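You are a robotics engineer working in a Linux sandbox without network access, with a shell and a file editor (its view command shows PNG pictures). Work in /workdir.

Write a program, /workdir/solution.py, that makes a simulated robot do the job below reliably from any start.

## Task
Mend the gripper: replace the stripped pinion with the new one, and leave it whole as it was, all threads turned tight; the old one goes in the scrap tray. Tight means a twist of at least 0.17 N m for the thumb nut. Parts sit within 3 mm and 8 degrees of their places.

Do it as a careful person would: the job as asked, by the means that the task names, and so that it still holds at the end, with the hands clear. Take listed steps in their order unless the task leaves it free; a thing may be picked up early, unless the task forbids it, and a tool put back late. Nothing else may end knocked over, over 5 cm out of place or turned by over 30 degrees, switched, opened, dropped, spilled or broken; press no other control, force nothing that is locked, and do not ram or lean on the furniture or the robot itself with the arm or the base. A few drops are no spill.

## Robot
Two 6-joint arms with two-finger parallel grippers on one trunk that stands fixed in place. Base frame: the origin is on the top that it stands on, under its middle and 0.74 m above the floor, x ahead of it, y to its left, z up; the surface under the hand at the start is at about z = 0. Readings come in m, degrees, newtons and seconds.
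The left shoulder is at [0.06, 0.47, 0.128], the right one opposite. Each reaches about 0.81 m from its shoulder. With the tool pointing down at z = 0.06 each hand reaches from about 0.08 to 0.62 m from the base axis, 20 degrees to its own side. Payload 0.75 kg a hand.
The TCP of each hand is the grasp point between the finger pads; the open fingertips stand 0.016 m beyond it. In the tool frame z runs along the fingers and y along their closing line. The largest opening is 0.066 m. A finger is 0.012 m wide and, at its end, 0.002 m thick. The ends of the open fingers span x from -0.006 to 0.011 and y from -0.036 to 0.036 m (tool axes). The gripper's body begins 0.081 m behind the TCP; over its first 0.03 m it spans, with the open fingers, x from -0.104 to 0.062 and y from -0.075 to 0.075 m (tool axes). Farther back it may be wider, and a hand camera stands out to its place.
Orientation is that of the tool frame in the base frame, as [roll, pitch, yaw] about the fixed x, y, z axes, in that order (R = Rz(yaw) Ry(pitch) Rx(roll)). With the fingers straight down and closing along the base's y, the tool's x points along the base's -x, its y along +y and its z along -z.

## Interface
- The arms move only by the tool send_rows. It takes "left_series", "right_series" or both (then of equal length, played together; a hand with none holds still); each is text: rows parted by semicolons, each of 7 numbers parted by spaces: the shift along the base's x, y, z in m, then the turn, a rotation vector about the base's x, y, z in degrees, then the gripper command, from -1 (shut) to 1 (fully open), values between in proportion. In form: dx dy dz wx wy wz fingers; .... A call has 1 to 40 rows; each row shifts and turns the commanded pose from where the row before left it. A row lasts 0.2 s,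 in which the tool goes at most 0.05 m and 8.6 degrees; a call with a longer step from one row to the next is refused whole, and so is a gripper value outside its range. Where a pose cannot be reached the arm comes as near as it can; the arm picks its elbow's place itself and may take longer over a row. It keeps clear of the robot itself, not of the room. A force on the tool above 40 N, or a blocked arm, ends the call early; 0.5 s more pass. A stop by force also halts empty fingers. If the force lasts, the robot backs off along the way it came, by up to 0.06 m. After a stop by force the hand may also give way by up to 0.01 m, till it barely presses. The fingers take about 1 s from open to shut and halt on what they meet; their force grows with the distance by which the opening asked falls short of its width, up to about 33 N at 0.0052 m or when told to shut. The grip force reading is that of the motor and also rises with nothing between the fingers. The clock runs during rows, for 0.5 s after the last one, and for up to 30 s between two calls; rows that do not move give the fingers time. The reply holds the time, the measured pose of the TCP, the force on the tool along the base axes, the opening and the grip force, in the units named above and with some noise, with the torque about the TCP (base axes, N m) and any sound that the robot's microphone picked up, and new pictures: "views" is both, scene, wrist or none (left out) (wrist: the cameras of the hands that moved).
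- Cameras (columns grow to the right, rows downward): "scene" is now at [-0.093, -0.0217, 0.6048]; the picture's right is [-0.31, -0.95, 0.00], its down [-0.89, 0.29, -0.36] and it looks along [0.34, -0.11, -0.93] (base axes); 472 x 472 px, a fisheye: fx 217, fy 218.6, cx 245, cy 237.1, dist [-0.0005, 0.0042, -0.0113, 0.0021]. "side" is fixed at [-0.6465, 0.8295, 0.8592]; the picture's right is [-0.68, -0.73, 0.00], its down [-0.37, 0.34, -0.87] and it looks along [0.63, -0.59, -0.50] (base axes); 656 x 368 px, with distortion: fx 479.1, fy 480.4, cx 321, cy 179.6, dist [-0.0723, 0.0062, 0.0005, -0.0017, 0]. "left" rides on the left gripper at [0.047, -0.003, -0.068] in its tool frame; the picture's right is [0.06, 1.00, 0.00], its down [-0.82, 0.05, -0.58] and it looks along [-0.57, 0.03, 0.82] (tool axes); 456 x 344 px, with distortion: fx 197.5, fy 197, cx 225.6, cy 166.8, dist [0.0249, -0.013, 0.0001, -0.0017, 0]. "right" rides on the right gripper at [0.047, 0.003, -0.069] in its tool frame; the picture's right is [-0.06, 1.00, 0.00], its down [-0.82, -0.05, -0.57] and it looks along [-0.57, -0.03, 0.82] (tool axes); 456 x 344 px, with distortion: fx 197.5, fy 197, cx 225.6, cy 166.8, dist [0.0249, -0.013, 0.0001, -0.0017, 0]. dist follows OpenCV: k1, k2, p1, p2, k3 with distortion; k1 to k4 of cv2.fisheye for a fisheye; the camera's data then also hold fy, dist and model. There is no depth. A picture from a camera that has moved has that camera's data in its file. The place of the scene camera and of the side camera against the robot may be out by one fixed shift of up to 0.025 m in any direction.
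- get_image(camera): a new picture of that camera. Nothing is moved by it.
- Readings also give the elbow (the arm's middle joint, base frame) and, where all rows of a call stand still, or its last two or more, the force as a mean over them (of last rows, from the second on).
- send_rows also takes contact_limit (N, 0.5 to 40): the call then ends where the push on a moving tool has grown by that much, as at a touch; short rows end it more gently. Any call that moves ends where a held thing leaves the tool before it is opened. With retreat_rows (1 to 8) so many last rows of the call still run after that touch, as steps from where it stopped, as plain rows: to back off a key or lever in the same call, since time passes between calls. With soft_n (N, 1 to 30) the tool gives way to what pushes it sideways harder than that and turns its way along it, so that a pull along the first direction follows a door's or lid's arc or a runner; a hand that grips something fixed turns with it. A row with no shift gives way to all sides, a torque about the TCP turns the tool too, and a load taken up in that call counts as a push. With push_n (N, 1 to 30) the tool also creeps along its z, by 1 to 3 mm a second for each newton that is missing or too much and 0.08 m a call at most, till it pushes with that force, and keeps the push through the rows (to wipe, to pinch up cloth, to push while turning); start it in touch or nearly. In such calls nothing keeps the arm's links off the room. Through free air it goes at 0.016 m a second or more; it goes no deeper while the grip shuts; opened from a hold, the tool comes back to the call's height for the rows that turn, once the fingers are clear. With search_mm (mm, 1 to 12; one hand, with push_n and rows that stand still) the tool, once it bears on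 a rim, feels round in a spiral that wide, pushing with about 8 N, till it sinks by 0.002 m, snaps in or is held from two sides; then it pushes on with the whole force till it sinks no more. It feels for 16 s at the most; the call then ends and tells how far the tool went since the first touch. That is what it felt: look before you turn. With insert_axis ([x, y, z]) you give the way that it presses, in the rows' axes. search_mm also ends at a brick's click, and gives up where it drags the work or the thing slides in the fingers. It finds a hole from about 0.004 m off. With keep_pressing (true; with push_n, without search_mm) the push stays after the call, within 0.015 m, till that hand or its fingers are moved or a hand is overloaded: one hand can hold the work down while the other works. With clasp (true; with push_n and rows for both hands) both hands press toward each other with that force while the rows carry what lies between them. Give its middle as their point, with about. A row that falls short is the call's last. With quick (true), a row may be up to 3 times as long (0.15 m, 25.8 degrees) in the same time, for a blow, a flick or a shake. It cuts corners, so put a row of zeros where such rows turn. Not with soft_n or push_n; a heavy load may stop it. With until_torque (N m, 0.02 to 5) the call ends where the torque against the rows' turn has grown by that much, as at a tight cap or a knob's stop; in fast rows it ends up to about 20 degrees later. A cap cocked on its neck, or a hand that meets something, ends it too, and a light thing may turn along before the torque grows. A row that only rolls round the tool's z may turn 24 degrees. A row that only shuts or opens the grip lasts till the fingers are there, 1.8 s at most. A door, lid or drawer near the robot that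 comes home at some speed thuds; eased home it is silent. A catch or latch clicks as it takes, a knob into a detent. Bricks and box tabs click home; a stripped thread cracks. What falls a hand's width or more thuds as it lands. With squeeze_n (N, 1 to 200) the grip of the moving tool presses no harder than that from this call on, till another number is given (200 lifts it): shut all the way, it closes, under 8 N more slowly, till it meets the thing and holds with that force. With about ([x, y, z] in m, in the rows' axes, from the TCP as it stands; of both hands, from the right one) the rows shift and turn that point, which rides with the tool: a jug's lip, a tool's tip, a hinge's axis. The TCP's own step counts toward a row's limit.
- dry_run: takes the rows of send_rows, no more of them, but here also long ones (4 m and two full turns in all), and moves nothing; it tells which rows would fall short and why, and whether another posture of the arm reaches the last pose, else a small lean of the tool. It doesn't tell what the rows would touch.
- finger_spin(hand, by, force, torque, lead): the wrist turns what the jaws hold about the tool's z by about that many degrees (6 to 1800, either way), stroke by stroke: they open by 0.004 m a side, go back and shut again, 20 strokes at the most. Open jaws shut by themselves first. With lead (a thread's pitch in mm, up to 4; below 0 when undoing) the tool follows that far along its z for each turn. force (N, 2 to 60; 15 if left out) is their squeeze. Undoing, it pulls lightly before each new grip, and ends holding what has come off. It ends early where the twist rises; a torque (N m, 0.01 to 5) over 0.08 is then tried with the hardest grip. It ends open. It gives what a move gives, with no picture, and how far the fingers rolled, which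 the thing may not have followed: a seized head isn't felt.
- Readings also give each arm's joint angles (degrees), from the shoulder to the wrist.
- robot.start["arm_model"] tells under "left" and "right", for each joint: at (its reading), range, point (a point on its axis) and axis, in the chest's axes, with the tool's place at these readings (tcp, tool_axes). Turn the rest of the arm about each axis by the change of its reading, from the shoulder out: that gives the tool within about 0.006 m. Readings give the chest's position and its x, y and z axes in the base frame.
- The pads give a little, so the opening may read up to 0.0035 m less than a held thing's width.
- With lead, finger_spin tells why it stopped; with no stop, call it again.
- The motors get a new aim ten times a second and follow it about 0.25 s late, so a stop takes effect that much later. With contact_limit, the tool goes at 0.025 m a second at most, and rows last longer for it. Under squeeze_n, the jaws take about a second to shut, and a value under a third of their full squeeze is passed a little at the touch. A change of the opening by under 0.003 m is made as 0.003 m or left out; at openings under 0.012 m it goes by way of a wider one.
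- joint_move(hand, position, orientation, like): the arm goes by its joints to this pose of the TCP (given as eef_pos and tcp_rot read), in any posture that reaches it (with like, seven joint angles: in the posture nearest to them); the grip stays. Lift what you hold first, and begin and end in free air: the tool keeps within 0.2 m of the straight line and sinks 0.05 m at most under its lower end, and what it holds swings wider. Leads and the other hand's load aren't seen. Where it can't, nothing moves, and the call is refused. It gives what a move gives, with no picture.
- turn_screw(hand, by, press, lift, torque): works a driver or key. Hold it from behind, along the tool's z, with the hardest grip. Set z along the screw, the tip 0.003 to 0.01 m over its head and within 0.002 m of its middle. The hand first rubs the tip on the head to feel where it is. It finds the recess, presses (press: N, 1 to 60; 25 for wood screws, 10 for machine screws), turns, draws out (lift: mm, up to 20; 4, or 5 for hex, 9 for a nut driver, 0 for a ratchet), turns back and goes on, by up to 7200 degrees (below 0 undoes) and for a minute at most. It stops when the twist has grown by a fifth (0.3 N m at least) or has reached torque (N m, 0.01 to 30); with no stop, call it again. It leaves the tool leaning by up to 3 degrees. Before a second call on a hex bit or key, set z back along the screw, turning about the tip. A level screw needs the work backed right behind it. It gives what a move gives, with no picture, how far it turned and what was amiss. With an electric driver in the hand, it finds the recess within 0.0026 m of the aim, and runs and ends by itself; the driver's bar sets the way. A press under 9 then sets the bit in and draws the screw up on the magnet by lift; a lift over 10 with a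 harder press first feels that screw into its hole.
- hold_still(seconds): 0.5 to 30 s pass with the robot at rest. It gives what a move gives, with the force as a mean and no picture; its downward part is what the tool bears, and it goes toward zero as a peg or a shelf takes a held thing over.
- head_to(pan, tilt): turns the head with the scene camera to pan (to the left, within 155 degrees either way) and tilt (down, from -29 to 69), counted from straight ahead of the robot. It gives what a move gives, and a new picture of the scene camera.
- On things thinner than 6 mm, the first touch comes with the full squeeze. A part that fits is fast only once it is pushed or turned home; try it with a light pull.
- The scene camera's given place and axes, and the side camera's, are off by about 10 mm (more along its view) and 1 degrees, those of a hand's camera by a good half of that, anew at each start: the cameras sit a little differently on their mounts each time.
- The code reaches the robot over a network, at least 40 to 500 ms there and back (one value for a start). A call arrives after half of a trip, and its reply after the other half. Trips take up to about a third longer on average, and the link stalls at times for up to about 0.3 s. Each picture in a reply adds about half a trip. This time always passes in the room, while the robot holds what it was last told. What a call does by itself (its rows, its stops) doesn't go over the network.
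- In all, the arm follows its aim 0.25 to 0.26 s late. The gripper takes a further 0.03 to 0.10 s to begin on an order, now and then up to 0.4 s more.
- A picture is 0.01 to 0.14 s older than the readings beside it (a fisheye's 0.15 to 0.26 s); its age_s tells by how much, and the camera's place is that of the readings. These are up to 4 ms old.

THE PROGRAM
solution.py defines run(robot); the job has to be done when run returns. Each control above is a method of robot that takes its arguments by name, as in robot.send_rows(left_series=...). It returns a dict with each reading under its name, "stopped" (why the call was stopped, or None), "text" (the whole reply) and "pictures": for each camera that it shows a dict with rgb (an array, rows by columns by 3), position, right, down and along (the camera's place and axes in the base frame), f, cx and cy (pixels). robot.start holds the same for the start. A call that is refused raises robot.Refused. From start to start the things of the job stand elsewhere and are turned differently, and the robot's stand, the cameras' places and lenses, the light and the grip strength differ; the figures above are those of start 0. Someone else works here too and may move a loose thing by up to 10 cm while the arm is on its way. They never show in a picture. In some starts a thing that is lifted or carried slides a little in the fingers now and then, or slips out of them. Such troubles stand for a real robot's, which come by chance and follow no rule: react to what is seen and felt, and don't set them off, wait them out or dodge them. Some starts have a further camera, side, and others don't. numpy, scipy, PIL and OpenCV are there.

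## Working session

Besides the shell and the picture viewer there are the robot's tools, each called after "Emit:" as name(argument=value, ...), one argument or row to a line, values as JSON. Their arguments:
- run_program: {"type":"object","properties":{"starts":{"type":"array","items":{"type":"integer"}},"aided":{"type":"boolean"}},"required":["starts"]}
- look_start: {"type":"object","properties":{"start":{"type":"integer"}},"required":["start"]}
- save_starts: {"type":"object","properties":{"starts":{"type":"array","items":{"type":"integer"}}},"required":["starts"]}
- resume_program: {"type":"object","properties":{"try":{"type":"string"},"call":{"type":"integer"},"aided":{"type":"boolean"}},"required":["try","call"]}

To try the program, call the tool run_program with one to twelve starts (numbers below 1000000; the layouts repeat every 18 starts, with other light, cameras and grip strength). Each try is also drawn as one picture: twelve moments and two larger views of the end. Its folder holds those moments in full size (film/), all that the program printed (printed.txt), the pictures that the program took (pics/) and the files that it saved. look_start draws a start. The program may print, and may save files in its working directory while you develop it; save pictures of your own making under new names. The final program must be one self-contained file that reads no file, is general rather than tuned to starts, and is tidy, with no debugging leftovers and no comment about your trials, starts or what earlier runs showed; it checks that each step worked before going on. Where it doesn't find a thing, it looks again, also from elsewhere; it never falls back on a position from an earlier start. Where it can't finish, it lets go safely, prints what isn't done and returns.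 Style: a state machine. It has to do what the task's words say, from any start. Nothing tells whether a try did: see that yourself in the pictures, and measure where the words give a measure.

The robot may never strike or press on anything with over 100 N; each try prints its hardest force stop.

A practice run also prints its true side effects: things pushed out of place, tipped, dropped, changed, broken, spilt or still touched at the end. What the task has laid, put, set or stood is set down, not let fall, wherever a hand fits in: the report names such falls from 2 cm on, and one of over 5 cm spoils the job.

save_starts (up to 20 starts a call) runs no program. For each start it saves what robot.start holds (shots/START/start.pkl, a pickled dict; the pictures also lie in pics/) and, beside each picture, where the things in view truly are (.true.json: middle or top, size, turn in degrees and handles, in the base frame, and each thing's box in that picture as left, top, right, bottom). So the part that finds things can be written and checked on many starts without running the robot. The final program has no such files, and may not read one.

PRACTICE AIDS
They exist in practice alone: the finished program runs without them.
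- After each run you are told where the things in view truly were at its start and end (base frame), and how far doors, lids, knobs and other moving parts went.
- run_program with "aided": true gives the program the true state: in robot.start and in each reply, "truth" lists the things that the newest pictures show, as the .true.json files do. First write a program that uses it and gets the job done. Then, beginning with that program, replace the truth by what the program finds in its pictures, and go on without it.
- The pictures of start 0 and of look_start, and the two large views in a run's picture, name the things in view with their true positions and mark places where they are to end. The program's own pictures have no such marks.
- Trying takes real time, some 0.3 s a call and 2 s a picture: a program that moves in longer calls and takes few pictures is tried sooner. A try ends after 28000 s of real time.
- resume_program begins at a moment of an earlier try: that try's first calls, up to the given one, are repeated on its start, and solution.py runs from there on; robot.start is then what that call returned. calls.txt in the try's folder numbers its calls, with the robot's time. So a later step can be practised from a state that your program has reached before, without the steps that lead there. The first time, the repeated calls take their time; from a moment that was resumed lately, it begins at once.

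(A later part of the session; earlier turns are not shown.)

```bash
cd /workdir; cat src/60_job.py
```

```text
# ---------------------------------------------------------------- the job

TRANSIT = 205.0         # height of the TCP at which hand and load pass over the fixture
TIGHT = 0.25            # N m that a nut must resist, twice running, to count as tight
THREAD = 6.4            # height over its seat at which a nut meets the thread
PATIENCE = 8            # setbacks that one step may have
TO_BE = {"loose": "taken off", "tray": "put in the scrap tray", "seat": "fitted"}


def at_height(matrix, height):
    return shifted(matrix, (height - matrix[2, 3]) * Z)


def distance(a, b):
    """Between two poses, along the table."""
    return np.linalg.norm(a[:2, 3] - b[:2, 3])


class Job:
    """The state machine. Each state is a method that does one step and returns the next state."""

    def __init__(self, robot):
        self.robot, self.bench = robot, Bench()
        self.eyes = Eyes(robot, self.bench)
        self.hands = [Hand(robot, side) for side in ("right", "left")]
        self.hand = None        # the hand at work; the other one keeps out of its way
        bench = self.bench
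        self.plan = [*[(part, "loose") for part in (*bench.nuts, bench.plate, bench.bush)], (bench.old, "tray"),
                     *[(part, "seat") for part in (bench.new, bench.bush, bench.plate, *bench.nuts)]]
        self.setbacks = 0       # troubles in the present step
        self.surveyed = False
        self.chance = np.random.default_rng(0)      # varies the grips after a setback
        self.friction = 0.1     # N m that the wrist reads while a nut runs freely

    @property
    def part(self):
        return self.plan[0][0]

    @property
    def goal(self):
        return self.plan[0][1]

    def run(self):
        state = self.survey
        while state:
            try:
                state = state()
            except (Trouble, self.robot.Refused) as trouble:
                print(f"{state.__name__}: {trouble}")
                self.setbacks += 1
                if state in (self.give_up, self.finish):
                    state = None
                else:
                    state = self.recover if self.setbacks <= PATIENCE else self.give_up
        for part, goal in self.plan:
            print(f"Not done: the {part.name} is still to be {TO_BE[goal]}.")

    # ------------------------------------------------------------ moving about

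    def rest(self, hand):
        if hand.tool[2, 3] < TRANSIT - 10:
            hand.move(at_height(hand.tool, TRANSIT), 15)
        hand.move(pose((250, np.sign(hand.shoulder[1]) * 430, 280), DOWN), 28)

    def travel(self, hand, goal):
        """Up, across and down, once the other hand has made way."""
        if self.hand not in (None, hand):
            self.rest(self.hand)
        self.hand = hand
        hand.sync()
        if distance(hand.tool, goal) > 20 or np.linalg.norm(difference(hand.tool, goal)[3:]) > 12:
            if hand.tool[2, 3] < TRANSIT - 10:
                hand.move(at_height(hand.tool, TRANSIT), 15)
            hand.move(at_height(goal, max(TRANSIT, goal[2, 3])), 24)
        if abs(hand.tool[2, 3] - goal[2, 3]) > 10 or distance(hand.tool, goal) > 3:
            hand.move(goal, 15)

    def nearest_hand(self, place):
        return min(self.hands, key=lambda hand: np.linalg.norm(hand.shoulder[:2] - place[:2]) - 70 * (hand is self.hand))

    def look(self):
        """A picture by the working hand, whose pose is put right by it if the fixture is near."""
        view = self.hand.look()
        if distance(self.hand.tool, self.bench.fixture) < 170:
            self.eyes.track(self.hand, view)
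        return view

    def look_at_fixture(self):
        view = self.hand.look()
        if not self.eyes.track(self.hand, view, far_off=True):
            raise Trouble("the fixture isn't seen")
        return view

    def best(self, hand, tools, costs, gap, part):
        """The index of the cheapest pose that the hand can take, and its cost; None if there is none."""
        costs = costs + self.bench.crowding(tools, gap, part) + 2 * self.setbacks * self.chance.random(len(tools))
        costs += [abs(heading(tool @ pose(axes=DOWN))) / 30 + 0.1 * tilt(tool, -Z) for tool in tools]
        for index in np.argsort(costs):
            if np.isfinite(costs[index]) and hand.reaches(tools[index]):
                return index, costs[index]
        return None, np.inf

    # ------------------------------------------------------------ states: getting to know the bench

    def survey(self):
        for hand in self.hands:
            hand.sync()
            self.rest(hand)
            hand.open_to(66)
            if not hand.find_mount(hand.look()):
                raise Trouble(f"the {hand.side} fingers aren't seen")
        if not self.eyes.look_round(self.eyes.find_fixture):
            raise Trouble("the fixture isn't seen")
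        return self.register

    def register(self):
        self.travel(self.hands[0], self.bench.fixture @ pose((-25, 0, TRANSIT + 5), DOWN))
        self.look_at_fixture()
        self.eyes.anchor(self.hand)
        for find, name in ((self.eyes.find_leaflet, "leaflet"), (self.eyes.find_tray, "scrap tray")):
            if not find():
                self.rest(self.hand)
                if not self.eyes.look_round(find):
                    print(f"The {name} isn't seen so far.")
        self.search(self.bench.new)
        self.surveyed, self.setbacks = True, 0
        return self.choose

    def search(self, part):
        """Find a loose part: where it last was, where the overview hints, on and behind the fixture, then all over."""
        for place in self.places_to_look(part):
            view = self.look_down(place, TRANSIT - 25)
            if view is None:
                continue
            if part.where == "loose" and self.eyes.see_again(self.hand, view, part, 24):
                return
            part.where = "lost"
            if self.eyes.spot(self.hand, view, part):
                part.where = "lost"
                view = self.look_down(part.middle[:2], part.middle[2] + 55)
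                if view is not None and self.eyes.spot(self.hand, view, part):
                    return
        raise Trouble(f"the {part.name} isn't found")

    def look_down(self, place, height):
        """A picture from over the place, from that height or as near as there is room; None if there is none."""
        hand = self.nearest_hand(place)
        heights = np.arange(height, max(height, TRANSIT) + 1, 20)
        vantages = [pose((*place, z), rot(yaw * Z) @ DOWN) @ pose(-5 * X) for z in heights for yaw in (0, 45, -45)]
        costs = self.bench.crowding(vantages, 66) + np.arange(len(vantages))
        if costs.min() > 40 or hand.stretch(vantages[0]) > 120:
            return None
        self.travel(hand, at_height(vantages[costs.argmin()], TRANSIT - 25))
        hand.open_to(66)
        self.travel(hand, vantages[costs.argmin()])
        return self.look()

    def places_to_look(self, part):
        last = None if part.pose is None else part.middle[:2]
        if last is not None:
            yield last
            self.eyes.overview()
        fixture = self.bench.fixture[:2, 3]
        hints = self.eyes.hints(part)
        yield from hints[:2]
        yield from fixture + np.array([(110, 40), (0, -45), (0, 45)])
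        yield from hints[2:]
        grid = [np.array((x, y), float) for x in (70, 180, 290, 400) for y in range(-320, 321, 160)]
        yield from sorted(grid, key=lambda place: np.linalg.norm(place - (fixture if last is None else last)))

    # ------------------------------------------------------------ states: taking a part

    def choose(self):
        if not self.plan:
            return self.finish
        if self.setbacks > PATIENCE:
            return self.give_up
        return self.take_off if self.part.where == "seat" else self.pick_up

    def step_done(self):
        self.plan.pop(0)
        self.setbacks = 0
        return self.choose

    def choose_grip(self, part, hands):
        """The hand, and its pose in the part's frame: as straight along the part's axis as there is room for."""
        where, best = self.bench.place_of(part), (np.inf, None, None)
        part.width = part.size[1] if tilt(where) > 2 * LEAN else part.neck
        for leans in ([0], YAWS)[:1 + (part.where == "loose")]:
            grips = list(part.grips(where, leans))
            for hand in hands if grips else ():
                tools, costs = zip(*grips)
                strain = [max(hand.stretch(tool) + 60, 0) / 6 + 3 * (hand is not self.hand) for tool in tools]
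                index, cost = self.best(hand, tools, np.add(costs, strain), part.opening, part)
                if cost < best[0]:
                    best = cost, hand, inv(where) @ tools[index]
            if best[0] < 25:
                break
        _, hand, grip = best
        if hand is None:
            raise Trouble(f"no hand can get at the {part.name}")
        part.width = part.size[1] if tilt(grip, -Z) > LEAN + 1 else part.neck
        return hand, grip

    def take_off(self):
        """Grip a part that is on the fixture."""
        part = self.part
        hand, grip = self.choose_grip(part, self.hands[:1])
        goal = self.bench.place_of(part) @ grip
        self.travel(hand, at_height(goal, max(goal[2, 3] + 35, 170)))
        hand.open_to(part.opening)
        self.look_at_fixture()
        for above in (18, 0):
            hand.move(shifted(goal, above * Z), 6)
            self.look_at_fixture()
        if part in self.bench.nuts:
            return self.screw if self.goal == "seat" else self.unscrew
        hand.settle(goal)
        self.shut_on(part)
        return self.lift

    def shut_on(self, part):
        """Shut the fingers, which centre the part between them, and check that they hold it."""
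        hand, where = self.hand, self.bench.place_of(part)
        hand.shut()
        if not -3.8 < hand.gap - part.width < 1.5:
            raise Trouble(f"the fingers are {hand.gap:.0f} mm apart on the {part.name}")
        hold = inv(hand.tool) @ where
        up = unit(hold[:3, 2] * (1, 0, 1))
        along = unit(np.cross(Y, up)) * np.sign(hold[:3, 0] @ np.cross(Y, up)) if not part.round else hold[:3, 0]
        across = unit(np.cross(up, along))
        part.hold = pose(hold[:3, 3] * (1, 0, 1), np.c_[np.cross(across, up), across, up])

    def regrip_nut(self, nut, yaw):
        """Let go of a nut on its stud, swing the hand round to that heading, and take it anew."""
        hand = self.hand
        hand.ease()
        hand.open_to(nut.width + 9)
        hand.sync()
        hand.roll(yaw - self.stroke_heading())
        if not self.eyes.see_on_pin(hand, self.look_at_fixture(), nut):
            raise Trouble(f"the {nut.name} isn't on its stud")
        hand.settle(self.bench.place_of(nut) @ nut.grip(yaw - heading(self.bench.fixture)), 0.9)
        self.shut_on(nut)

    def stroke_middle(self):
        """The heading of the hand half way through a stroke: as straight as the wrist's range lets it be."""
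        reach = self.hand.tool[:2, 3] - self.hand.shoulder[:2]
        azimuth = np.degrees(np.arctan2(reach[1], reach[0]))
        return np.clip(0, azimuth - 68, azimuth + 68)

    def stroke_heading(self):
        middle = self.stroke_middle()
        return middle + (heading(self.hand.tool @ pose(axes=DOWN)) - middle + 180) % 360 - 180

    def unscrew(self):
        hand, nut = self.hand, self.part
        for stroke in range(26):
            self.regrip_nut(nut, self.stroke_middle() - 90)
            hand.roll(180)
            if (nut.rise > THREAD - 2.5 or stroke > 11) and hand.feel(hand.slack + 6, 4) > 4.5:
                return self.lift
        raise Trouble(f"the {nut.name} doesn't come off")

    def pick_up(self):
        """Grip a loose part, looking at it anew at each stage of the way down."""
        part = self.part
        self.search(part)
        hand, grip = self.choose_grip(part, self.hands)
        self.travel(hand, shifted(part.pose @ grip, 90 * Z))
        for rise, back in ((90, 0), (25, 20), (0, 18), (0, 0)):
            if rise < 90:
                hand.open_to(part.opening)
                hand.move(shifted(part.pose @ grip @ pose(-back * Z), rise * Z), 8 if rise else 5)
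            was, seen_so = part.pose, inv(hand.camera) @ part.pose
            view = self.look()
            part.pose = hand.camera @ seen_so
            if not self.eyes.see_again(hand, view, part, 24 if rise == 90 else 12) or distance(was, part.pose) > 25:
                raise Trouble(f"the {part.name} isn't where it was")
        hand.settle(part.pose @ grip, 0.9)
        self.shut_on(part)
        return self.lift

    def lift(self):
        hand, part = self.hand, self.part
        on_pin = part.pin_top - apply(hand.tool, part.hold[:3, 3])[2] if part.where == "seat" else 0
        part.where = "hand"
        if not hand.pull(max(on_pin, 0) + 10):
            raise Trouble(f"the {part.name} is stuck")
        hand.move(shifted(hand.tool, 20 * Z), 6)
        return self.carry

    def carry(self):
        """Go on with the held part; one that lies badly in the fingers is put down, to be taken anew."""
        seen = self.check_hold(self.look())
        if self.goal == "tray":
            return self.scrap
        return self.fit if self.goal == "seat" and seen and tilt(self.part.hold, -Z) < 9 else self.park

    def holding(self):
        return self.part.where == "hand" and self.hand.grip < 0 and self.hand.gap > self.part.width - 4.5

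    def check_hold(self, view):
        """Tells whether the picture shows how the part lies in the fingers."""
        if not self.holding():
            raise Trouble(f"the {self.part.name} has slipped out")
        return self.eyes.see_hold(self.hand, view, self.part)

    # ------------------------------------------------------------ states: putting a part down

    def upright(self, part, place, yaws):
        """The held part's pose at this place: as upright as the hand can lean, and turned as suits the hand best."""
        fingers = part.hold[2, :3]
        rest = rot(max(tilt(part.hold, -Z) - LEAN, 0) * unit(np.cross(fingers, -Z)))
        poses = [part.resting(place, rot(yaw * Z) @ rest) for yaw in yaws]
        index, _ = self.best(self.hand, [where @ inv(part.hold) for where in poses], 0, part.opening, part)
        return None if index is None else poses[index]

    def free_spot(self, part):
        """A pose on the bare table, near the fixture, with room for the part and the hand."""
        self.eyes.overview()
        room = self.eyes.scene_chart().free_room()
        for other in self.bench.parts:
            if other.where == "loose":
                room = np.minimum(room, np.linalg.norm(CELLS - other.middle[:2], axis=2) - other.size[0] / 2)
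        from_shoulder = np.linalg.norm(CELLS - self.hand.shoulder[:2], axis=2)
        wanted = part.size[0] / 2 + 45
        cost = (np.linalg.norm(CELLS - self.bench.fixture[:2, 3], axis=2) + 25 * np.maximum(wanted - room, 0)
                + 3 * np.maximum(abs(from_shoulder - 350) - 100, 0) + 6 * np.maximum(110 - CELLS[..., 0], 0))
        cost[room < wanted - 22] = np.inf
        for _ in range(40):
            place = CELLS[np.unravel_index(cost.argmin(), cost.shape)]
            where = self.upright(part, (*place, 0), YAWS[::3]) if np.isfinite(cost.min()) else None
            if where is not None and self.bench.crowding([where @ inv(part.hold)], part.opening, part)[0] < 6:
                return where
            cost[np.linalg.norm(CELLS - place, axis=2) < 25] = np.inf
        raise Trouble(f"there is no room for the {part.name}")

    def set_down(self, where):
        """Lower the held part till it rests on something, let go of it, and see how it lies."""
        hand, part = self.hand, self.part
        self.travel(hand, shifted(where @ inv(part.hold), 45 * Z))
        self.check_hold(self.look())
        hand.move(shifted(where @ inv(part.hold), 14 * Z), 6)
        if hand.feel(-42) > 39 - hand.slack:
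            raise Trouble(f"nothing takes the weight of the {part.name}")
        part.pose, part.where = hand.tool @ part.hold, "loose"
        self.let_go(25)
        if tilt(where) > 3 or not self.eyes.see_again(hand, self.look(), part):
            part.where = "lost"
            self.search(part)

    def let_go(self, rise):
        self.hand.ease()
        self.hand.open_to(self.part.opening - 2)
        self.hand.move(shifted(self.hand.tool, rise * Z), 5)

    def park(self):
        self.hand.move(at_height(self.hand.tool, TRANSIT), 12)
        self.set_down(self.free_spot(self.part))
        self.setbacks += 1
        return self.step_done if self.goal == "loose" else self.choose

    def scrap(self):
        hand, part, bench = self.hand, self.part, self.bench
        hand.move(at_height(hand.tool, TRANSIT), 12)
        if not self.eyes.look_round(self.eyes.find_tray):
            self.rest(hand)
            if not self.eyes.look_round(self.eyes.find_tray):
                raise Trouble("the scrap tray isn't seen")
        where = self.upright(part, apply(bench.tray, TRAY_FLOOR * Z), YAWS)
        if where is None:
            raise Trouble("the hand can't get into the scrap tray")
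        over, aimed_at = shifted(where @ inv(part.hold), 90 * Z), bench.tray
        self.travel(hand, over)
        if not self.eyes.find_tray(hand, self.look()) or distance(aimed_at, bench.tray) > 30:
            raise Trouble("the scrap tray isn't where it was")
        self.set_down(shifted(where, (bench.tray - aimed_at)[:3, 3]))
        self.travel(hand, over)
        if not self.eyes.find_tray(hand, self.look()):
            raise Trouble("the scrap tray isn't seen")
        if (abs(apply(inv(bench.tray), part.middle)) > (*(np.array(TRAY_SIZE) / 2 - 12), 28)).any():
            raise Trouble(f"the {part.name} isn't in the scrap tray")
        part.where = "tray"
        return self.step_done

    def fit(self):
        """Put the held part on its pin and lower it as far as it goes."""
        hand, part, fixture = self.hand, self.part, self.bench.fixture
        rest = THREAD if part in self.bench.nuts else 0.0
        seat = self.upright(part, apply(fixture, part.seat[:3, 3]),
                            heading(fixture) + np.arange(part.spins) * 360 / part.spins)
        if seat is None:
            return self.park
        self.travel(hand, at_height(seat @ inv(part.hold), TRANSIT - 15))
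        for offset in ((0, 0, 0), (0, 0, 0), *circle(0, 0, 0, 1.4, 5)):
            over = shifted(at_height(seat, part.pin_top + 4), offset)
            for above in (11, 0, None):
                if not self.check_hold(self.look_at_fixture()) or tilt(part.hold, -Z) > 12:
                    return self.park
                if above is not None:
                    hand.move(shifted(over, above * Z) @ inv(part.hold), 5)
            hand.settle(over @ inv(part.hold), 0.5, part.hold[:3, 3])
            self.lower(rest)
            for angle in (6, -12, 19, -26) if part.spins == TEETH else ():
                if 1.8 < part.rise < 12:
                    hand.roll(angle, 5)
                    self.lower(rest)
            if part.rise < rest + 1.8:
                part.where = "seat"
                return self.screw if rest else self.release
            hand.pull(part.pin_top + 8 - seat[2, 3] - part.rise)
        raise Trouble(f"the {part.name} doesn't go on")

    def lower(self, rise):
        """Lower the held part along its pin, to that height over its seat if it will go, and measure where it is."""
        hand, part = self.hand, self.part
        hand.feel(part.seat[2, 3] + rise - hand.slack - 4 - (hand.tool @ part.hold)[2, 3])
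        self.check_hold(self.look_at_fixture())
        part.rise = (hand.tool @ part.hold)[2, 3] - part.seat[2, 3]

    def release(self):
        hand, part = self.hand, self.part
        self.let_go(22)
        if not self.eyes.see_on_pin(hand, self.look_at_fixture(), part) or part.rise > 1.5:
            raise Trouble(f"the {part.name} isn't in its seat")
        part.rise = 0.0
        hand.move(at_height(hand.tool, TRANSIT), 10)
        return self.step_done

    def screw(self):
        """Run a nut down by half turns till it meets the plate; one that binds on the way is taken off again."""
        hand, nut = self.hand, self.part
        frictions, binds = [], 0
        for _ in range(30):
            self.regrip_nut(nut, self.stroke_middle() + 90)
            if nut.rise > THREAD - 1.4:
                hand.feel(-1.5)
            step, width = 15 if nut.rise < 1.3 else 36, hand.gap
            for _ in range(180 // step):
                hand.roll(-step)
                frictions.append(hand.twist())
                self.friction = min(np.median(frictions), 0.1)
                if hand.twist() > self.friction + 0.09 or hand.gap < width - 0.8:
                    binds += 1
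                    if nut.rise < 1.3:
                        return self.tighten
                    break
            if binds > 3:
                break
        self.setbacks += 1
        return self.unscrew if self.setbacks <= PATIENCE else self.give_up

    def tighten(self):
        """Turn the nut on by small steps and feel the twist after each, till it is tight or the fingers slip on it."""
        hand, nut, before = self.hand, self.part, 0.0
        for _ in range(9):
            self.regrip_nut(nut, self.stroke_middle() + 45)
            turned, twist, borne = 0, 0.0, 0.0
            while turned < 90 and borne < TIGHT and hand.gap > nut.width - 4.5:
                step = 3 if twist > 0.06 else 6
                hand.roll(-step)
                turned, last, twist = turned + step, twist, hand.twist() - self.friction
                borne = max(borne, min(last, twist))
            if borne >= TIGHT or min(borne, before) > 0.8 * TIGHT:
                return self.release
            before = borne
        raise Trouble(f"the {nut.name} doesn't get tight")

    # ------------------------------------------------------------ states: setbacks and the end

    def back_off(self):
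        """Rise clear of things; a part that is stuck on its pin is left there."""
        hand, part = self.hand, self.part
        hand.ease()
        if self.holding():
            on_pin = distance(hand.tool @ part.hold, self.bench.fixture @ part.seat) < 5
            if hand.tool[2, 3] < TRANSIT - 30 and not hand.pull(24) and on_pin:
                part.where, part.rise = "seat", (hand.tool @ part.hold)[2, 3] - part.seat[2, 3]
                hand.ease()
        elif part.where == "hand":
            part.where, part.pose = "lost", hand.tool @ part.hold
        if not self.holding() and hand.gap < part.width + 5:
            hand.open_to(part.opening - 2)
        if hand.tool[2, 3] < TRANSIT - 10:
            hand.move(at_height(hand.tool, TRANSIT), 6)
        hand.sync()

    def recover(self):
        """Get clear, and take up the step again from where the part has got to."""
        if self.hand is not None:
            self.back_off()
        if not self.surveyed:
            return self.survey
        return self.carry if self.holding() else self.locate

    def locate(self):
        """Look whether the part is on its pin; if not, it counts as lost."""
        part = self.part
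        if part.where == "seat" or (part.pose is not None and distance(part.pose, self.bench.fixture) < 90):
            part.where = "lost"
            self.travel(self.hand, self.bench.fixture @ pose((part.seat[0, 3], 0, TRANSIT - 25), DOWN))
            self.hand.open_to(66)
            view = self.look_at_fixture()
            if self.eyes.see_on_pin(self.hand, view, part, anywhere=True):
                part.where = "seat"
            else:
                part.pose = self.bench.fixture @ part.seat
        return self.choose

    def give_up(self):
        """Put down what is held, and get the hands clear."""
        if self.hand is not None:
            self.back_off()
            if self.holding():
                self.set_down(self.free_spot(self.part))
        return self.finish

    def finish(self):
        if self.hand is not None:
            self.rest(self.hand)


def run(robot):
    Job(robot).run()
```

```bash
cd /workdir; cat dev/build.sh dev/log.py dev/exp5.py dev/t2.py dev/ov.py dev/lg.sh dev/seg.sh dev/lib.py; ls runs | tail -30
```

```text
#!/bin/bash
# build.sh [extra files]: concatenates src and the extra files into solution.py
cd /workdir; cat src/*.py "$@" > solution.py; python3 -m py_compile solution.py


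# ---- dev logging
import pickle, time, traceback, functools
np.set_printoptions(precision=2, suppress=True, linewidth=200)
LOG = []
LOGF = open('log.txt', 'w')
NCALL = [0]
def note(*a):
    print(*a, file=LOGF, flush=True)
def _look2(self):
    reply = self.robot.get_image(camera=self.side)
    v = View(reply["pictures"][self.side])
    B = JOB[0].bench if JOB else None
    v.rec = dict(picture=reply["pictures"][self.side], side=self.side, reading=self.reading.copy(), error=self.error.copy(), mount=self.mount.copy(), gap=self.gap, truth=reply.get('truth'), t=self.reply['t'], fits=[], n=len(LOG), tag=STATE[0],
                 bench=None if B is None else dict(fixture=B.fixture, leaflet=B.leaflet, tray=B.tray, parts=[(p.where, p.pose, p.rise, p.hold) for p in B.parts]))
    LOG.append(v.rec)
    note('  look', len(LOG)-1, self.side, 't', self.reply['t'])
    if reply.get('truth'):
        note('    truth', [(t['name'][:9], [round(1000*c) for c in t['centre']], t.get('yaw'), t.get('tilt')) for t in reply['truth'] if 'centre' in t and t['name'].split()[-1] in ('nut', 'pinion', 'plate', 'bush', 'spacer')])
    return v
Hand.look = _look2
_take = Hand.take
def _take2(self, reply):
    _take(self, reply)
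    s = self.side
    note('    t %.1f' % reply['t'], s[0], 'p', self.tool[:3, 3].round(1), 'r', turn_of(self.tool[:3, :3] @ DOWN.T).round(1), 'gap %.1f' % self.gap, 'gf', reply[s + '_grip_force'], 'F', reply[s + '_wrist_force'], 'tw %.2f' % self.twist(), 'q5', reply[s + '_joint angles'][6], (reply['stopped'] or '')[:150])
    extra = [l for l in reply['text'].split('\n') if not l.startswith(('t:', 'left_', 'right_', 'chest', 'head pan')) and 'joints allow' not in l and l.strip() and not l.startswith('stopped')]
    if extra: note('      TEXT', ' | '.join(extra))
Hand.take = _take2
def dump():
    pickle.dump(LOG, open('log.pkl', 'wb'))
JOB, STATE = [], ['']
_fit_shape = fit_shape
FITS = []
def fit_shape(view, shape, *a, **k):
    f = _fit_shape(view, shape, *a, **k); FITS.append(f); return f
def _wrap_eye(name):
    f = getattr(Eyes, name)
    def g(self, hand, view, *a, **k):
        FITS.clear(); t0 = time.process_time()
        r = f(self, hand, view, *a, **k)
        part = a[0] if a and isinstance(a[0], Part) else None
        sup = [(round(x.support, 2), x.count) for x in sorted(FITS, key=lambda x: -x.support)[:3]]
        if name == 'track': info = ('err', hand.error[:3, 3], turn_of(hand.error)); T = self.bench.fixture
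        elif name == 'see_hold': info = ('hold', part.hold[:3, 3], turn_of(part.hold @ pose(axes=DOWN))); T = hand.tool @ part.hold
        elif name == 'see_on_pin': info = ('rise %.2f' % part.rise,); T = self.bench.fixture @ part.on_pin
        else: info = ('at', part.pose[:3, 3], 'tilt %.1f yaw %.1f' % (tilt(part.pose), heading(part.pose))) if part.pose is not None else (); T = part.pose
        note('   ', name, part.name if part else '', r, str(sup).replace('np.float64', ''), len(FITS), *info, '%.1fs' % (time.process_time() - t0))
        if T is not None: view.rec['fits'].append((name, part.name if part else 'fixture', r, inv(hand.camera) @ T))
        view.rec['tool'] = hand.tool
        return r
    setattr(Eyes, name, g)
for _n in ('track', 'see_again', 'spot', 'see_on_pin', 'see_hold'): _wrap_eye(_n)
_overview = Eyes.overview
def _overview2(self, pan=0):
    pic = self.robot.head_to(pan=pan, tilt=69)["pictures"]["scene"]; self.scene = View(pic)
    LOG.append(dict(picture=pic, n=len(LOG), side='scene', tag=STATE[0], shift=self.scene_shift, fits=[])); note('  look', len(LOG)-1, 'scene')
Eyes.overview = _overview2
def _snapshot(job):
    B = job.bench
    return dict(t=max(h.reply['t'] for h in job.hands), state=STATE[0], hands=[dict(error=h.error, lead=h.lead.copy(), bias=h.bias.copy(), grip=h.grip, aim=h.aim, mount=h.mount) for h in job.hands],
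                hand=None if job.hand is None else job.hands.index(job.hand), plan=[(B.parts.index(p), g) for p, g in job.plan], fixture=B.fixture, leaflet=B.leaflet, tray=B.tray, shift=job.eyes.scene_shift,
                parts=[{k: v for k, v in vars(p).items() if k in ('where', 'pose', 'rise', 'hold')} for p in B.parts], extra={k: v for k, v in vars(job).items() if k in ('friction', 'surveyed')}, calls=NCALL[0])
SNAPS = []
def _wrap_state(name):
    f = getattr(Job, name)
    @functools.wraps(f)
    def g(self):
        STATE[0] = name; SNAPS.append(_snapshot(self))
        note('STATE', len(SNAPS)-1, name, self.plan[0][0].name if self.plan else '', self.plan[0][1] if self.plan else '', 't', SNAPS[-1]['t'], 'calls', NCALL[0])
        try: return f(self)
        except Exception as e:
            note('TROUBLE', name, repr(e)); raise
    setattr(Job, name, g)
for _n in 'survey register take_off unscrew pick_up lift park scrap fit release screw tighten finish recover give_up locate carry'.split():
    if hasattr(Job, _n): _wrap_state(_n)
class _Counting:
    def __init__(s, robot): s._r = robot
    def __getattr__(s, k):
        v = getattr(s._r, k)
        if k in ('start', 'Refused'): return v
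        def g(**kw): NCALL[0] += 1; return v(**kw)
        return g
RESUME = None
def run(robot):
    t0 = time.time()
    try:
        job = Job(_Counting(robot)); JOB.append(job)
        if RESUME:
            s = pickle.load(open(f'/workdir/runs/{RESUME[0]}/snaps.pkl', 'rb'))[RESUME[1]]; B = job.bench
            for h, d in zip(job.hands, s['hands']): vars(h).update(d)
            for p, d in zip(B.parts, s['parts']): vars(p).update(d)
            job.hand = None if s['hand'] is None else job.hands[s['hand']]; job.plan = [(B.parts[i], g) for i, g in s['plan']]
            B.fixture, B.leaflet, B.tray, job.eyes.scene_shift = s['fixture'], s['leaflet'], s['tray'], s['shift']; vars(job).update(s['extra'])
            NCALL[0] += s['calls']; job.eyes.overview()
            job.survey = getattr(job, RESUME[2] if len(RESUME) > 2 else s['state'])
        job.run()
        print('left', len(job.plan), 'looks', len(LOG), 'calls', NCALL[0], 'real %.0f' % (time.time() - t0), 'cpu %.0f' % time.process_time())
    except Exception:
        note(traceback.format_exc()); print(traceback.format_exc()[-700:])
    finally:
        dump(); pickle.dump(SNAPS, open('snaps.pkl', 'wb'))

# ---- data on dropped parts (practice only)
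TN = {'far thumb nut': 'thumb nut', 'near thumb nut': 'thumb nut', 'bridge plate': 'bridge plate', 'bush': 'brass bush', 'stripped pinion': 'stripped pinion', 'new pinion': 'new pinion'}
def _drop(self):
    hand, part, B = self.hand, self.part, self.bench
    rng = np.random.default_rng(int(abs(B.fixture[0, 3] * 1000 + hand.reply['t'] * 10)))
    hand.move(at_height(hand.tool, TRANSIT), 12)
    where = self.free_spot(part); goal = where @ inv(part.hold)
    over_fixture = rng.random() < 0.35 and hand.side == 'right' and part is not B.plate
    if over_fixture: goal = pose(B.fixture[:3, 3] + (rng.uniform(-40, 40), rng.uniform(-50, 50), 0), DOWN)
    goal = at_height(goal, rng.uniform(175, 205) if over_fixture else rng.uniform(90, 205)) @ pose(axes=rot(rng.normal(0, 5) * Y))
    self.travel(hand, goal); hand.move(goal)
    hand.grip = 0.8; way = rng.normal(0, 3, 3) * (1, 1, 0)
    try: hand.send([np.r_[way, 0, 0, 0]] * 4)
    except Trouble: pass
    part.where, part.pose = 'lost', hand.tool @ part.hold
    note('DROP', part.name, 'from', hand.tool[:3, 3], over_fixture)
    STATE[0] = 'drop ' + part.name
    self.look_down(part.middle[:2], TRANSIT - 25)
    truth = list(LOG[-1].get('truth') or [])
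    self.rest(self.hand); self.eyes.overview()
    truth += self.robot.head_to(pan=0, tilt=69)['truth']
    known = [B.place_of(p)[:2, 3] for p in B.nuts if p is not part and p.where != 'lost' and part in B.nuts]
    ts = [t for t in truth if t['name'] == TN[part.name] and 'centre' in t]
    ts = [t for t in ts if all(np.linalg.norm(1000 * np.array(t['centre'][:2]) - k) > 22 for k in known)]
    note('LANDED', part.name, [(t['centre'], t['tilt']) for t in ts[:1]])
    if ts:
        c = 1000 * np.array(ts[0]['centre'])
        if c[2] > -20:
            part.pose = pose(c - part.size[2] / 2 * Z)
            self.look_down(c[:2] + rng.normal(0, 12, 2), TRANSIT - 25)
            self.look_down(c[:2] + rng.normal(0, 3, 2), c[2] + 55)
            part.where = 'loose'
    return self.step_done
Job.park = Job.scrap = _drop
_init = Job.__init__
def _init2(self, robot):
    _init(self, robot); B = self.bench
    self.plan = [(p, 'loose') for p in (B.new, *B.nuts, B.plate, B.bush, B.old)]
Job.__init__ = _init2
_spot = Eyes.spot
def _ways(part, place, direction):
    for angle in (0, 30):
        for lean in circle(0, 0, 0, angle, 1 + round(14 * np.sin(np.radians(angle)))):
            yield part.resting(place, rot(lean) @ rot(direction * Z))
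Eyes.ways_to_lie = staticmethod(_ways)
"""t2.py mode RUN...: spot on logged pictures"""
exec(open('/workdir/dev/ov.py').read().split("if __name__")[0])
import time
TN={'far thumb nut':'thumb nut','near thumb nut':'thumb nut','bridge plate':'bridge plate','bush':'brass bush','stripped pinion':'stripped pinion','new pinion':'new pinion'}
def try_spot(r,k,tagx=''):
    B=bench_of(r); E=Eyes(None,B); h=FakeHand(r); v=View(r['picture']); part=B.parts[k]
    if 'tool' in r: h.correct(r['tool'])
    part.where='lost'; got=[]; m=Eyes.match
    def mm(hand,view,part,guess,sigma,screens,slide=0,reaches=(5,3,2,1.5,1.5)):
        o=m(hand,view,part,guess,sigma,screens,slide,reaches)
        if len(reaches)>2: got.append(o)
        return o
    E.match=mm; t=time.time(); ok=E.spot(h,v,part); t=time.time()-t
    got=[g for g in got if g[0].count>50]; got.sort(key=lambda g:-g[0].support)
    if not got: print(tagx,r['n'],part.name,'none %.1fs'%t); return
    f,P=got[0]; c=apply(P,part.size[2]/2*Z)
    alt=[g for g in got if np.degrees(np.arccos(np.clip(g[1][:3,2]@P[:3,2],-1,1)))>25 or np.linalg.norm(g[1][:3,3]-P[:3,3])>25][:1]
    tr=[t for t in r.get('truth') or [] if t['name']==TN[part.name] and 'centre' in t]
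    tr=min(tr,key=lambda t:np.linalg.norm(1000*np.array(t['centre'])-c),default=None)
    print(tagx,r['n'],part.name[:9],ok,'%.2f/%d'%(f.support,f.count),c.round(),'tilt %.0f'%tilt(P),'d %.0f'%np.linalg.norm(c-h.camera[:3,3]),'| alt',['%.2f/%d t%.0f'%(g[0].support,g[0].count,tilt(g[1])) for g in alt],'| true',tr and ((1000*np.array(tr['centre'])-c).round(),tr['tilt']),'%.1fs'%t,flush=True)
if __name__=='__main__':
  for run in sys.argv[2:]:
    L=load(run); prev=None
    for r in L:
        if r['side']=='scene' or not r['bench'] or r['bench']['fixture'] is None: continue
        if sys.argv[1]=='pos' and r['tag']=='pick_up' and prev!='pick_up':
            names=[f[1] for f in r['fits'] if f[0] in('see_again','spot')]
            if names: try_spot(r,[p.name for p in Bench().parts].index(names[0]),run[-3:])
        if sys.argv[1]=='neg' and r['tag']=='take_off' and prev!='take_off':
            for k,p in enumerate(r['bench']['parts']):
                if p[0]=='loose' and k in (0,2,3): try_spot(r,k,run[-3:])
        prev=r['tag']
"""ov.py RUN cols scale half idx...: crops round the fingertips with the logged fits drawn (half=0: whole picture)"""
exec(open('/workdir/dev/lib.py').read())
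def bench_of(rec):
    B=Bench(); b=rec['bench']; B.fixture,B.leaflet,B.tray=b['fixture'],b['leaflet'],b['tray']
    for p,(w,P,r,h) in zip(B.parts,b['parts']): p.where,p.pose,p.rise,p.hold=w,P,r,h
    return B
class FakeHand(Hand):
    def __init__(s,rec): s.reading,s.error,s.mount,s.gap,s.side=rec['reading'],rec['error'].copy(),rec['mount'],rec['gap'],rec['side']
def picture(rec,sc,half,extra=(),gamma=.6,logged=True):
    v=View(rec['picture']); im=(255*(v.rgb[...,::-1]/255.)**gamma).astype(np.uint8)
    im=cv2.resize(im,None,fx=sc,fy=sc,interpolation=cv2.INTER_CUBIC if sc>1 else cv2.INTER_AREA); items=list(extra)
    if rec['side']!='scene':
        B=bench_of(rec); names={p.name:p.shape for p in B.parts}
        if logged: items+=[(B.bare_fixture if n=='fixture' else names[n],T,(0,255,0) if ok else (0,0,255)) for f,n,ok,T in rec["fits"] if n in names or (n=="fixture" and logged>1)]
    for shape,T,col in items:
        keep=visible(v,shape,T,screens_of(rec) if rec['side']!='scene' else [])
        for p in v.project(shape.contour(T)[0][keep]): cv2.circle(im,tuple(((p+.5)*sc).astype(int)),0 if sc<3 else 1,col,-1)
    if half and rec['side']!='scene':
        c=((v.project(apply(inv(rec['mount']),[(0,0,18)]))[0])*sc).astype(int); h=int(half*sc)
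        im=cv2.copyMakeBorder(im,h,h,h,h,0)[c[1]:c[1]+2*h,c[0]:c[0]+2*h]
    if rec['side']!='scene': im=im[::-1,::-1].copy()
    cv2.putText(im,str(rec['n'])+' '+rec.get('tag',''),(4,14),0,0.5,(0,255,255),1); return im
if __name__=='__main__':
    L=load(sys.argv[1]); idx=[]
    for a in sys.argv[5:]: idx+=list(range(len(L)))[slice(*[int(x) if x else None for x in a.split(':')])] if ':' in a else [int(a)]
    grid([picture(L[i],float(sys.argv[3]),int(sys.argv[4])) for i in idx],int(sys.argv[2]))
#!/bin/bash
# lg.sh RUN [pattern to drop]: condensed log
grep -v "^    t \|^  look\|truth" /workdir/runs/$1*/log.txt | cut -c1-${2:-170}
#!/bin/bash
# seg.sh RUN fromState toState [name pattern for truth]: the log between two STATE numbers
awk "/^STATE $2 /{f=1} /^STATE $3 /{f=0} f" /workdir/runs/$1/log.txt | python3 -c "
import sys,re,ast
pat=sys.argv[1]
for l in sys.stdin:
    l=l.rstrip()
    if l.strip().startswith('truth'):
        t=[x for x in ast.literal_eval(l.strip()[6:]) if pat and pat in x[0]]
        if t: print('    T',*[f'{x[1]} {x[2]} {x[3]}' for x in t])
    elif l.strip().startswith('look'): print(l.split(' t ')[0],end='')
    else: print(re.sub(r' gf [\d.]+| q5 [-\d.]+|np.float64','',l)[:150])
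" "$4"
import sys,glob,pickle,os
sys.path.insert(0,'/workdir/dev')
for f in sorted(glob.glob('/workdir/src/*.py')): exec(compile(open(f).read(),f,'exec'))
from lv import load,grid,show
from models0 import draw
from bundle import bundle
np.set_printoptions(precision=2,suppress=True,linewidth=200)
def toolof(r): return pose(r['reading'][:3,3]+r['error'][:3,3], r['error'][:3,:3]@r['reading'][:3,:3])
def screens_of(r): return [(fingers_bulk(r['gap']),inv(r['mount']),1.0)]
def crop_at(im,v,T,sc,half=45,pt=(0,0,10)):
    u=v.project(apply(T,[pt]))[0]; c=((v.size-1-u)*sc).astype(int); h=int(half*sc)
    im=cv2.copyMakeBorder(im,h,h,h,h,cv2.BORDER_CONSTANT); c=np.clip(c,0,v.size*sc).astype(int)
    return im[c[1]:c[1]+2*h,c[0]:c[0]+2*h]
017_start100
017_start101
017_start102
017_start103
017_start104
017_start105
017_start106
017_start107
017_start108
017_start109
017_start110
017_start111
018_start100
018_start101
018_start104
018_start105
018_start107
018_start110
019_start112
019_start113
019_start114
019_start115
019_start116
019_start117
019_start118
019_start119
019_start120
019_start121
019_start122
019_start123
```

```bash
cd /workdir; grep -n "^STATE\|TROUBLE" runs/019_start112/log.txt | head -30; dev/seg.sh 019_start112 5 7 | tail -90
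```

```text
3:STATE 0 survey new pinion loose t 0.0 calls 2
19:STATE 1 register new pinion loose t 18.6 calls 15
51:STATE 2 pick_up new pinion loose t 69.4 calls 40
86:STATE 3 lift new pinion loose t 117.4 calls 64
90:STATE 4 carry new pinion loose t 122.9 calls 67
133:STATE 5 take_off far thumb nut loose t 185.3 calls 102
155:STATE 6 unscrew far thumb nut loose t 211.7 calls 117
296:STATE 7 lift far thumb nut loose t 421.2 calls 221
300:STATE 8 carry far thumb nut loose t 426.8 calls 224
347:STATE 9 take_off near thumb nut loose t 492.3 calls 262
366:STATE 10 unscrew near thumb nut loose t 511.3 calls 274
493:TROUBLE unscrew Trouble('the right arm was stopped: stopped in row 4 (right hand): the force on the tool passed its limit at 40 N (the readings are from after the stop); the commanded pose is now the measured one')
494:STATE 11 recover near thumb nut loose t 699.4 calls 366
503:STATE 12 locate near thumb nut loose t 706.8 calls 370
516:STATE 13 take_off near thumb nut loose t 716.3 calls 375
534:STATE 14 unscrew near thumb nut loose t 724.1 calls 382
583:STATE 15 lift near thumb nut loose t 765.8 calls 404
590:STATE 16 carry near thumb nut loose t 771.3 calls 407
659:STATE 17 take_off bridge plate loose t 822.1 calls 441
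701:STATE 18 lift bridge plate loose t 859.5 calls 460
714:STATE 19 carry bridge plate loose t 870.0 calls 466
785:STATE 20 take_off bush loose t 925.8 calls 501
817:STATE 21 lift bush loose t 950.4 calls 515
832:STATE 22 carry bush loose t 962.6 calls 522
926:STATE 23 take_off stripped pinion loose t 1036.0 calls 567
970:STATE 24 lift stripped pinion loose t 1075.1 calls 587
991:STATE 25 carry stripped pinion loose t 1092.2 calls 597
1060:STATE 26 finish   t 1143.5 calls 631
    t 259.4 r p [166.8  39.7 135.8] r [  0.2  -0.1 -79.8] gap 23.2 F [1.0, 7.5, 4.4] tw -0.03
    t 263.4 r p [166.9  38.5 136.1] r [ -0.2   0.3 100.1] gap 23.2 F [-1.8, -4.5, -1.2] tw -0.06
    t 264.9 r p [166.9  38.6 136.1] r [ -0.2   0.3 100.1] gap 23.2 F [0.3, 1.6, -0.1] tw -0.07
    t 266.3 r p [166.9  38.6 136.3] r [ -0.3   0.3 100.1] gap 34.2 F [0.2, 1.5, 0.1] tw -0.01
    t 267.1 r p [166.9  38.7 136.4] r [ -0.3   0.3 100.1] gap 34.2 F [0.5, 2.2, 0.7] tw -0.05
    t 271.0 r p [167.1  38.6 137.8] r [ -0.2  -0.3 -79.7] gap 34.2 F [-0.3, -5.2, -2.5] tw 0.03
  look 23 right    track  True [((0.64), 568), ((0.24), 223), ((0.21), 181)] 3 err [-0.84 -0.04 -2.4 ] [-2.87 -0.73  1.39] 0.3s
    see_on_pin far thumb nut True [((0.69), 119), ((0.68), 117), ((0.67), 116)] 3 rise 1.11 0.0s
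    t 273.1 r p [166.9  39.6 138.3] r [ -0.2  -0.3 -80. ] gap 23.2 F [-0.2, -2.3, 0.5] tw -0.03
    t 277.2 r p [166.6  38.8 138.4] r [-0.4  0.3 99.9] gap 22.9 F [1.9, 9.1, 5.9] tw -0.07
    t 278.6 r p [166.6  38.8 138.4] r [-0.4  0.3 99.9] gap 22.9 F [-0.9, -5.2, -4.6] tw -0.04
    t 280.1 r p [166.6  38.9 138.6] r [ -0.4   0.3 100. ] gap 33.9 F [0.5, 0.8, -1.1] tw -0.03
    t 280.9 r p [166.6  38.9 138.7] r [ -0.4   0.3 100. ] gap 33.9 F [1.1, 1.6, -1.2] tw -0.02
    t 284.8 r p [166.9  40.2 141. ] r [  0.1  -0.1 -79.5] gap 33.9 F [-0.2, 0.3, -1.2] tw 0.06
  look 24 right    track  True [((0.65), 587), ((0.25), 235), ((0.21), 185)] 3 err [-0.91  0.11 -2.13] [-2.87 -0.9   1.38] 0.3s
    see_on_pin far thumb nut True [((0.72), 124), ((0.72), 124), ((0.72), 124)] 3 rise 1.72 0.1s
    t 288.0 r p [166.4  38.8 136.9] r [ -0.2   0.1 -79.7] gap 33.9 F [-2.8, -8.1, -3.8] tw 0.00
    t 289.6 r p [166.9  38.7 136.9] r [ -0.2  -0.1 -79.7] gap 23.2 F [-2.8, -14.2, -1.9] tw 0.02
    t 293.7 r p [166.7  40.1 137.3] r [  0.   -0.  100.1] gap 23.2 F [1.5, 6.3, 0.8] tw -0.05
    t 295.1 r p [166.8  40.1 137.3] r [  0.   -0.  100.1] gap 23.2 F [2.0, 3.3, -1.3] tw -0.00
    t 296.6 r p [166.8  40.1 137.5] r [ -0.1  -0.1 100.1] gap 34.2 F [0.7, 2.5, -0.1] tw 0.01
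    t 297.4 r p [166.7  40.2 137.6] r [ -0.1  -0.1 100.1] gap 34.2 F [1.1, 3.2, 0.0] tw 0.02
    t 301.3 r p [167.2  40.7 139.2] r [  0.3  -0.1 -79.7] gap 34.2 F [-0.9, -3.0, -3.2] tw 0.04
  look 25 right    track  True [((0.66), 575), ((0.23), 220), ((0.22), 186)] 3 err [-0.63 -0.01 -2.67] [-2.82 -0.8   1.41] 0.3s
    see_on_pin far thumb nut True [((0.78), 135), ((0.77), 134), ((0.77), 133)] 3 rise 2.07 0.0s
    t 304.6 r p [165.8  38.9 136.5] r [ -0.1  -0.1 -79.8] gap 34.2 F [-3.7, -7.9, -4.4] tw 0.00
    t 307.2 r p [167.5  39.  138.8] r [ -0.1  -0.1 -79.9] gap 34.2 F [-4.6, -16.5, -7.2] tw -0.07
    t 308.9 r p [167.1  39.5 139. ] r [  0.   -0.2 -79.8] gap 23.2 F [-0.1, -4.2, -0.4] tw -0.02
    t 312.9 r p [167.1  39.  139.5] r [ -0.2  -0.  100.1] gap 22.9 F [0.5, 5.9, 4.8] tw -0.03
    t 314.4 r p [167.1  39.  139.5] r [ -0.2  -0.  100.1] gap 22.9 F [-3.0, -7.7, -5.6] tw -0.04
    t 315.8 r p [167.3  39.2 139.7] r [ -0.2  -0.  100.1] gap 33.9 F [-1.9, -5.1, -3.3] tw -0.00
    t 316.6 r p [167.3  39.3 139.9] r [ -0.1  -0.1 100.1] gap 33.9 F [-1.5, -6.2, -3.5] tw -0.01
    t 320.5 r p [167.8  39.8 140. ] r [  0.3  -0.1 -79.8] gap 33.9 F [3.8, 16.8, 4.8] tw 0.01
  look 26 right    track  True [((0.63), 557), ((0.25), 230), ((0.22), 185)] 3 err [-0.89  0.07 -2.52] [-2.84 -0.76  1.39] 0.3s
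    see_on_pin far thumb nut True [((0.74), 128), ((0.74), 128), ((0.73), 127)] 3 rise 2.53 0.1s
    t 323.7 r p [167.6  39.  138.5] r [  0.1   0.  -79.9] gap 33.9 F [2.1, 12.0, 5.1] tw 0.01
    t 325.4 r p [166.8  39.2 138.3] r [  0.1   0.  -79.8] gap 22.9 F [1.9, 9.0, 3.9] tw -0.01
    t 329.4 r p [166.7  39.3 138.8] r [  0.1  -0.  100.1] gap 22.9 F [-3.4, -16.3, -1.9] tw -0.10
    t 330.9 r p [166.7  39.3 138.8] r [  0.   -0.1 100.2] gap 22.9 F [0.5, 0.9, 1.0] tw -0.01
    t 332.4 r p [166.8  39.6 139.3] r [  0.1  -0.2 100.2] gap 33.9 F [-1.0, -6.5, -3.4] tw 0.00
    t 333.3 r p [166.8  39.7 139.4] r [  0.1  -0.2 100.2] gap 33.9 F [-1.6, -6.0, -4.3] tw 0.03
    t 337.3 r p [167.1  40.3 139.3] r [  0.4   0.  -79.6] gap 33.9 F [2.3, 12.6, 4.2] tw 0.02
  look 27 right    track  True [((0.63), 554), ((0.24), 225), ((0.23), 196)] 3 err [-0.81 -0.08 -2.62] [-2.81 -0.7   1.44] 0.3s
    see_on_pin far thumb nut True [((0.76), 132), ((0.76), 131), ((0.76), 131)] 3 rise 3.06 0.1s
    t 340.5 r p [166.9  39.5 137.8] r [ -0.2  -0.3 -79.7] gap 33.9 F [-1.1, -6.3, -3.9] tw -0.01
    t 342.3 r p [166.9  39.7 137.6] r [ -0.   -0.2 -79.7] gap 22.9 F [3.4, 17.3, 6.3] tw 0.00
    t 346.4 r p [167.   38.4 138.2] r [ -0.4   0.3 100. ] gap 22.9 F [0.0, 0.0, 0.2] tw -0.07
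    t 347.8 r p [167.   38.5 138.3] r [ -0.4   0.3 100.1] gap 22.9 F [-1.8, -5.7, -4.0] tw 0.01
    t 349.3 r p [167.   38.6 138.6] r [ -0.4   0.3 100.1] gap 33.9 F [-1.3, -4.5, -3.8] tw 0.01
    t 350.1 r p [167.   38.7 138.7] r [ -0.3   0.2 100.1] gap 33.9 F [2.5, 6.0, -0.1] tw 0.02
    t 354.2 r p [167.   38.7 138.6] r [ -0.2  -0.3 -80. ] gap 33.9 F [-1.7, -9.9, -6.8] tw 0.03
  look 28 right    track  True [((0.66), 586), ((0.23), 215), ((0.22), 181)] 3 err [-0.75 -0.24 -2.4 ] [-2.77 -0.8   1.45] 0.3s
    see_on_pin far thumb nut True [((0.8), 138), ((0.8), 138), ((0.8), 138)] 3 rise 3.59 0.1s
    t 356.4 r p [166.9  38.8 139.2] r [ -0.1  -0.3 -79.9] gap 22.9 F [1.5, 9.2, 0.4] tw 0.01
    t 360.4 r p [166.6  39.3 139.8] r [-0.2 -0.1 99.8] gap 22.9 F [0.4, 4.1, -0.3] tw -0.04
    t 361.9 r p [166.6  39.3 139.8] r [-0.2 -0.1 99.9] gap 22.9 F [-1.3, -0.4, 0.5] tw -0.04
    t 363.3 r p [166.6  39.3 139.9] r [-0.2 -0.1 99.9] gap 33.9 F [2.3, 9.0, 1.2] tw -0.02
    t 364.2 r p [166.5  39.3 140. ] r [-0.2 -0.2 99.9] gap 33.9 F [1.1, 8.3, 1.0] tw 0.00
    t 368.0 r p [166.5  39.4 140.2] r [  0.1  -0.1 -80. ] gap 33.9 F [3.0, 11.1, 1.4] tw 0.01
  look 29 right    track  True [((0.65), 583), ((0.24), 230), ((0.22), 191)] 3 err [-0.76  0.02 -2.48] [-2.85 -0.92  1.47] 0.4s
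    see_on_pin far thumb nut True [((0.71), 122), ((0.7), 121), ((0.7), 121)] 3 rise 4.26 0.1s
    t 370.3 r p [166.7  39.6 140.2] r [  0.2  -0.3 -80. ] gap 22.9 F [1.7, 8.9, 0.4] tw 0.03
    t 374.3 r p [166.7  38.6 140.5] r [-0.4 -0.  99.9] gap 22.9 F [-2.4, -12.3, -3.0] tw -0.10
    t 376.0 r p [166.7  38.6 140.6] r [-0.4 -0.  99.9] gap 22.9 F [-3.7, -13.8, -10.9] tw -0.07
    t 377.6 r p [166.7  38.6 140.7] r [-0.5  0.2 99.9] gap 22.9 F [-4.9, -22.8, -18.6] tw -0.01
    t 379.3 r p [166.7  38.6 140.7] r [-0.7  0.5 99.9] gap 22.9 F [-5.5, -23.6, -22.9] tw -0.01
    t 380.7 r p [166.7  38.7 140.6] r [-0.7  0.5 99.9] gap 22.9 F [1.0, 4.9, -0.2] tw 0.02
    t 382.2 r p [166.7  38.7 140.8] r [-0.7  0.5 99.9] gap 33.9 F [0.6, 2.1, -2.5] tw -0.01
    t 383.0 r p [166.7  38.7 140.9] r [-0.7  0.5 99.9] gap 33.9 F [1.7, 7.0, 1.5] tw -0.00
    t 386.9 r p [166.4  38.6 140.4] r [ -0.5  -0.7 -79.9] gap 33.9 F [2.2, 10.6, 1.5] tw 0.06
  look 30 right    track  True [((0.65), 596), ((0.22), 186), ((0.22), 206)] 3 err [-0.67  0.12 -2.21] [-2.85 -0.84  1.44] 0.3s
    see_on_pin far thumb nut True [((0.76), 132), ((0.76), 131), ((0.75), 129)] 3 rise 4.78 0.1s
    t 389.1 r p [166.9  38.7 140.8] r [ -0.5  -0.6 -79.9] gap 22.9 F [0.8, 2.0, -1.1] tw 0.03
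    t 393.1 r p [166.9  39.7 141.2] r [ -0.4   0.3 100.1] gap 22.9 F [-3.0, -13.4, -6.7] tw -0.06
    t 394.8 r p [167.   39.7 141.2] r [ -0.5   0.3 100.1] gap 22.9 F [0.8, 2.1, -0.8] tw -0.02
    t 396.4 r p [167.   39.7 141.3] r [ -0.5   0.3 100.1] gap 22.9 F [-4.7, -21.6, -16.8] tw 0.01
    t 398.1 r p [167.   39.7 141.3] r [ -0.7   0.8 100. ] gap 22.9 F [-5.0, -24.3, -20.5] tw 0.04
    t 399.5 r p [167.   39.8 141.2] r [ -0.8   0.9 100. ] gap 22.9 F [-0.5, -1.2, 0.3] tw -0.02
    t 401.0 r p [166.8  40.  141.5] r [ -0.8   0.9 100. ] gap 33.9 F [-0.2, -3.7, -3.3] tw 0.02
    t 401.8 r p [166.7  40.  141.6] r [ -0.8   0.9 100. ] gap 33.9 F [1.5, 4.6, -0.7] tw 0.02
    t 405.7 r p [166.9  40.  141.2] r [ -0.8  -0.8 -79.8] gap 33.9 F [-0.8, -3.6, -3.4] tw 0.06
  look 31 right    track  True [((0.64), 584), ((0.22), 212), ((0.2), 176)] 3 err [-0.98  0.12 -2.07] [-2.83 -0.84  1.44] 0.3s
    see_on_pin far thumb nut True [((0.75), 129), ((0.75), 129), ((0.74), 128)] 3 rise 5.26 0.1s
    t 408.9 r p [167.1  38.3 142.5] r [  0.1   0.2 -79.9] gap 33.9 F [0.1, -0.7, -0.8] tw -0.04
    t 410.6 r p [166.8  38.3 142.6] r [  0.1   0.  -79.9] gap 22.9 F [1.6, 1.8, 0.4] tw 0.00
    t 414.6 r p [166.7  39.8 143.1] r [ 0.5 -0.4 99.9] gap 22.9 F [1.2, 7.2, 2.7] tw -0.01
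    t 416.2 r p [167.   39.9 145.9] r [ 0.4 -0.5 99.9] gap 22.9 F [-1.9, -9.8, -7.4] tw -0.00
    t 417.9 r p [166.6  40.  150.8] r [  0.5  -0.6 100. ] gap 22.9 F [-1.8, -12.2, -7.3] tw 0.03
    t 419.5 r p [167.   40.4 154.3] r [  0.6  -0.6 100. ] gap 22.9 F [-3.5, -13.6, -6.7] tw -0.00
    t 421.2 r p [166.3  40.3 158.8] r [ 0.7 -0.6 99.7] gap 22.9 F [-4.1, -15.5, -8.2] tw 0.03
```

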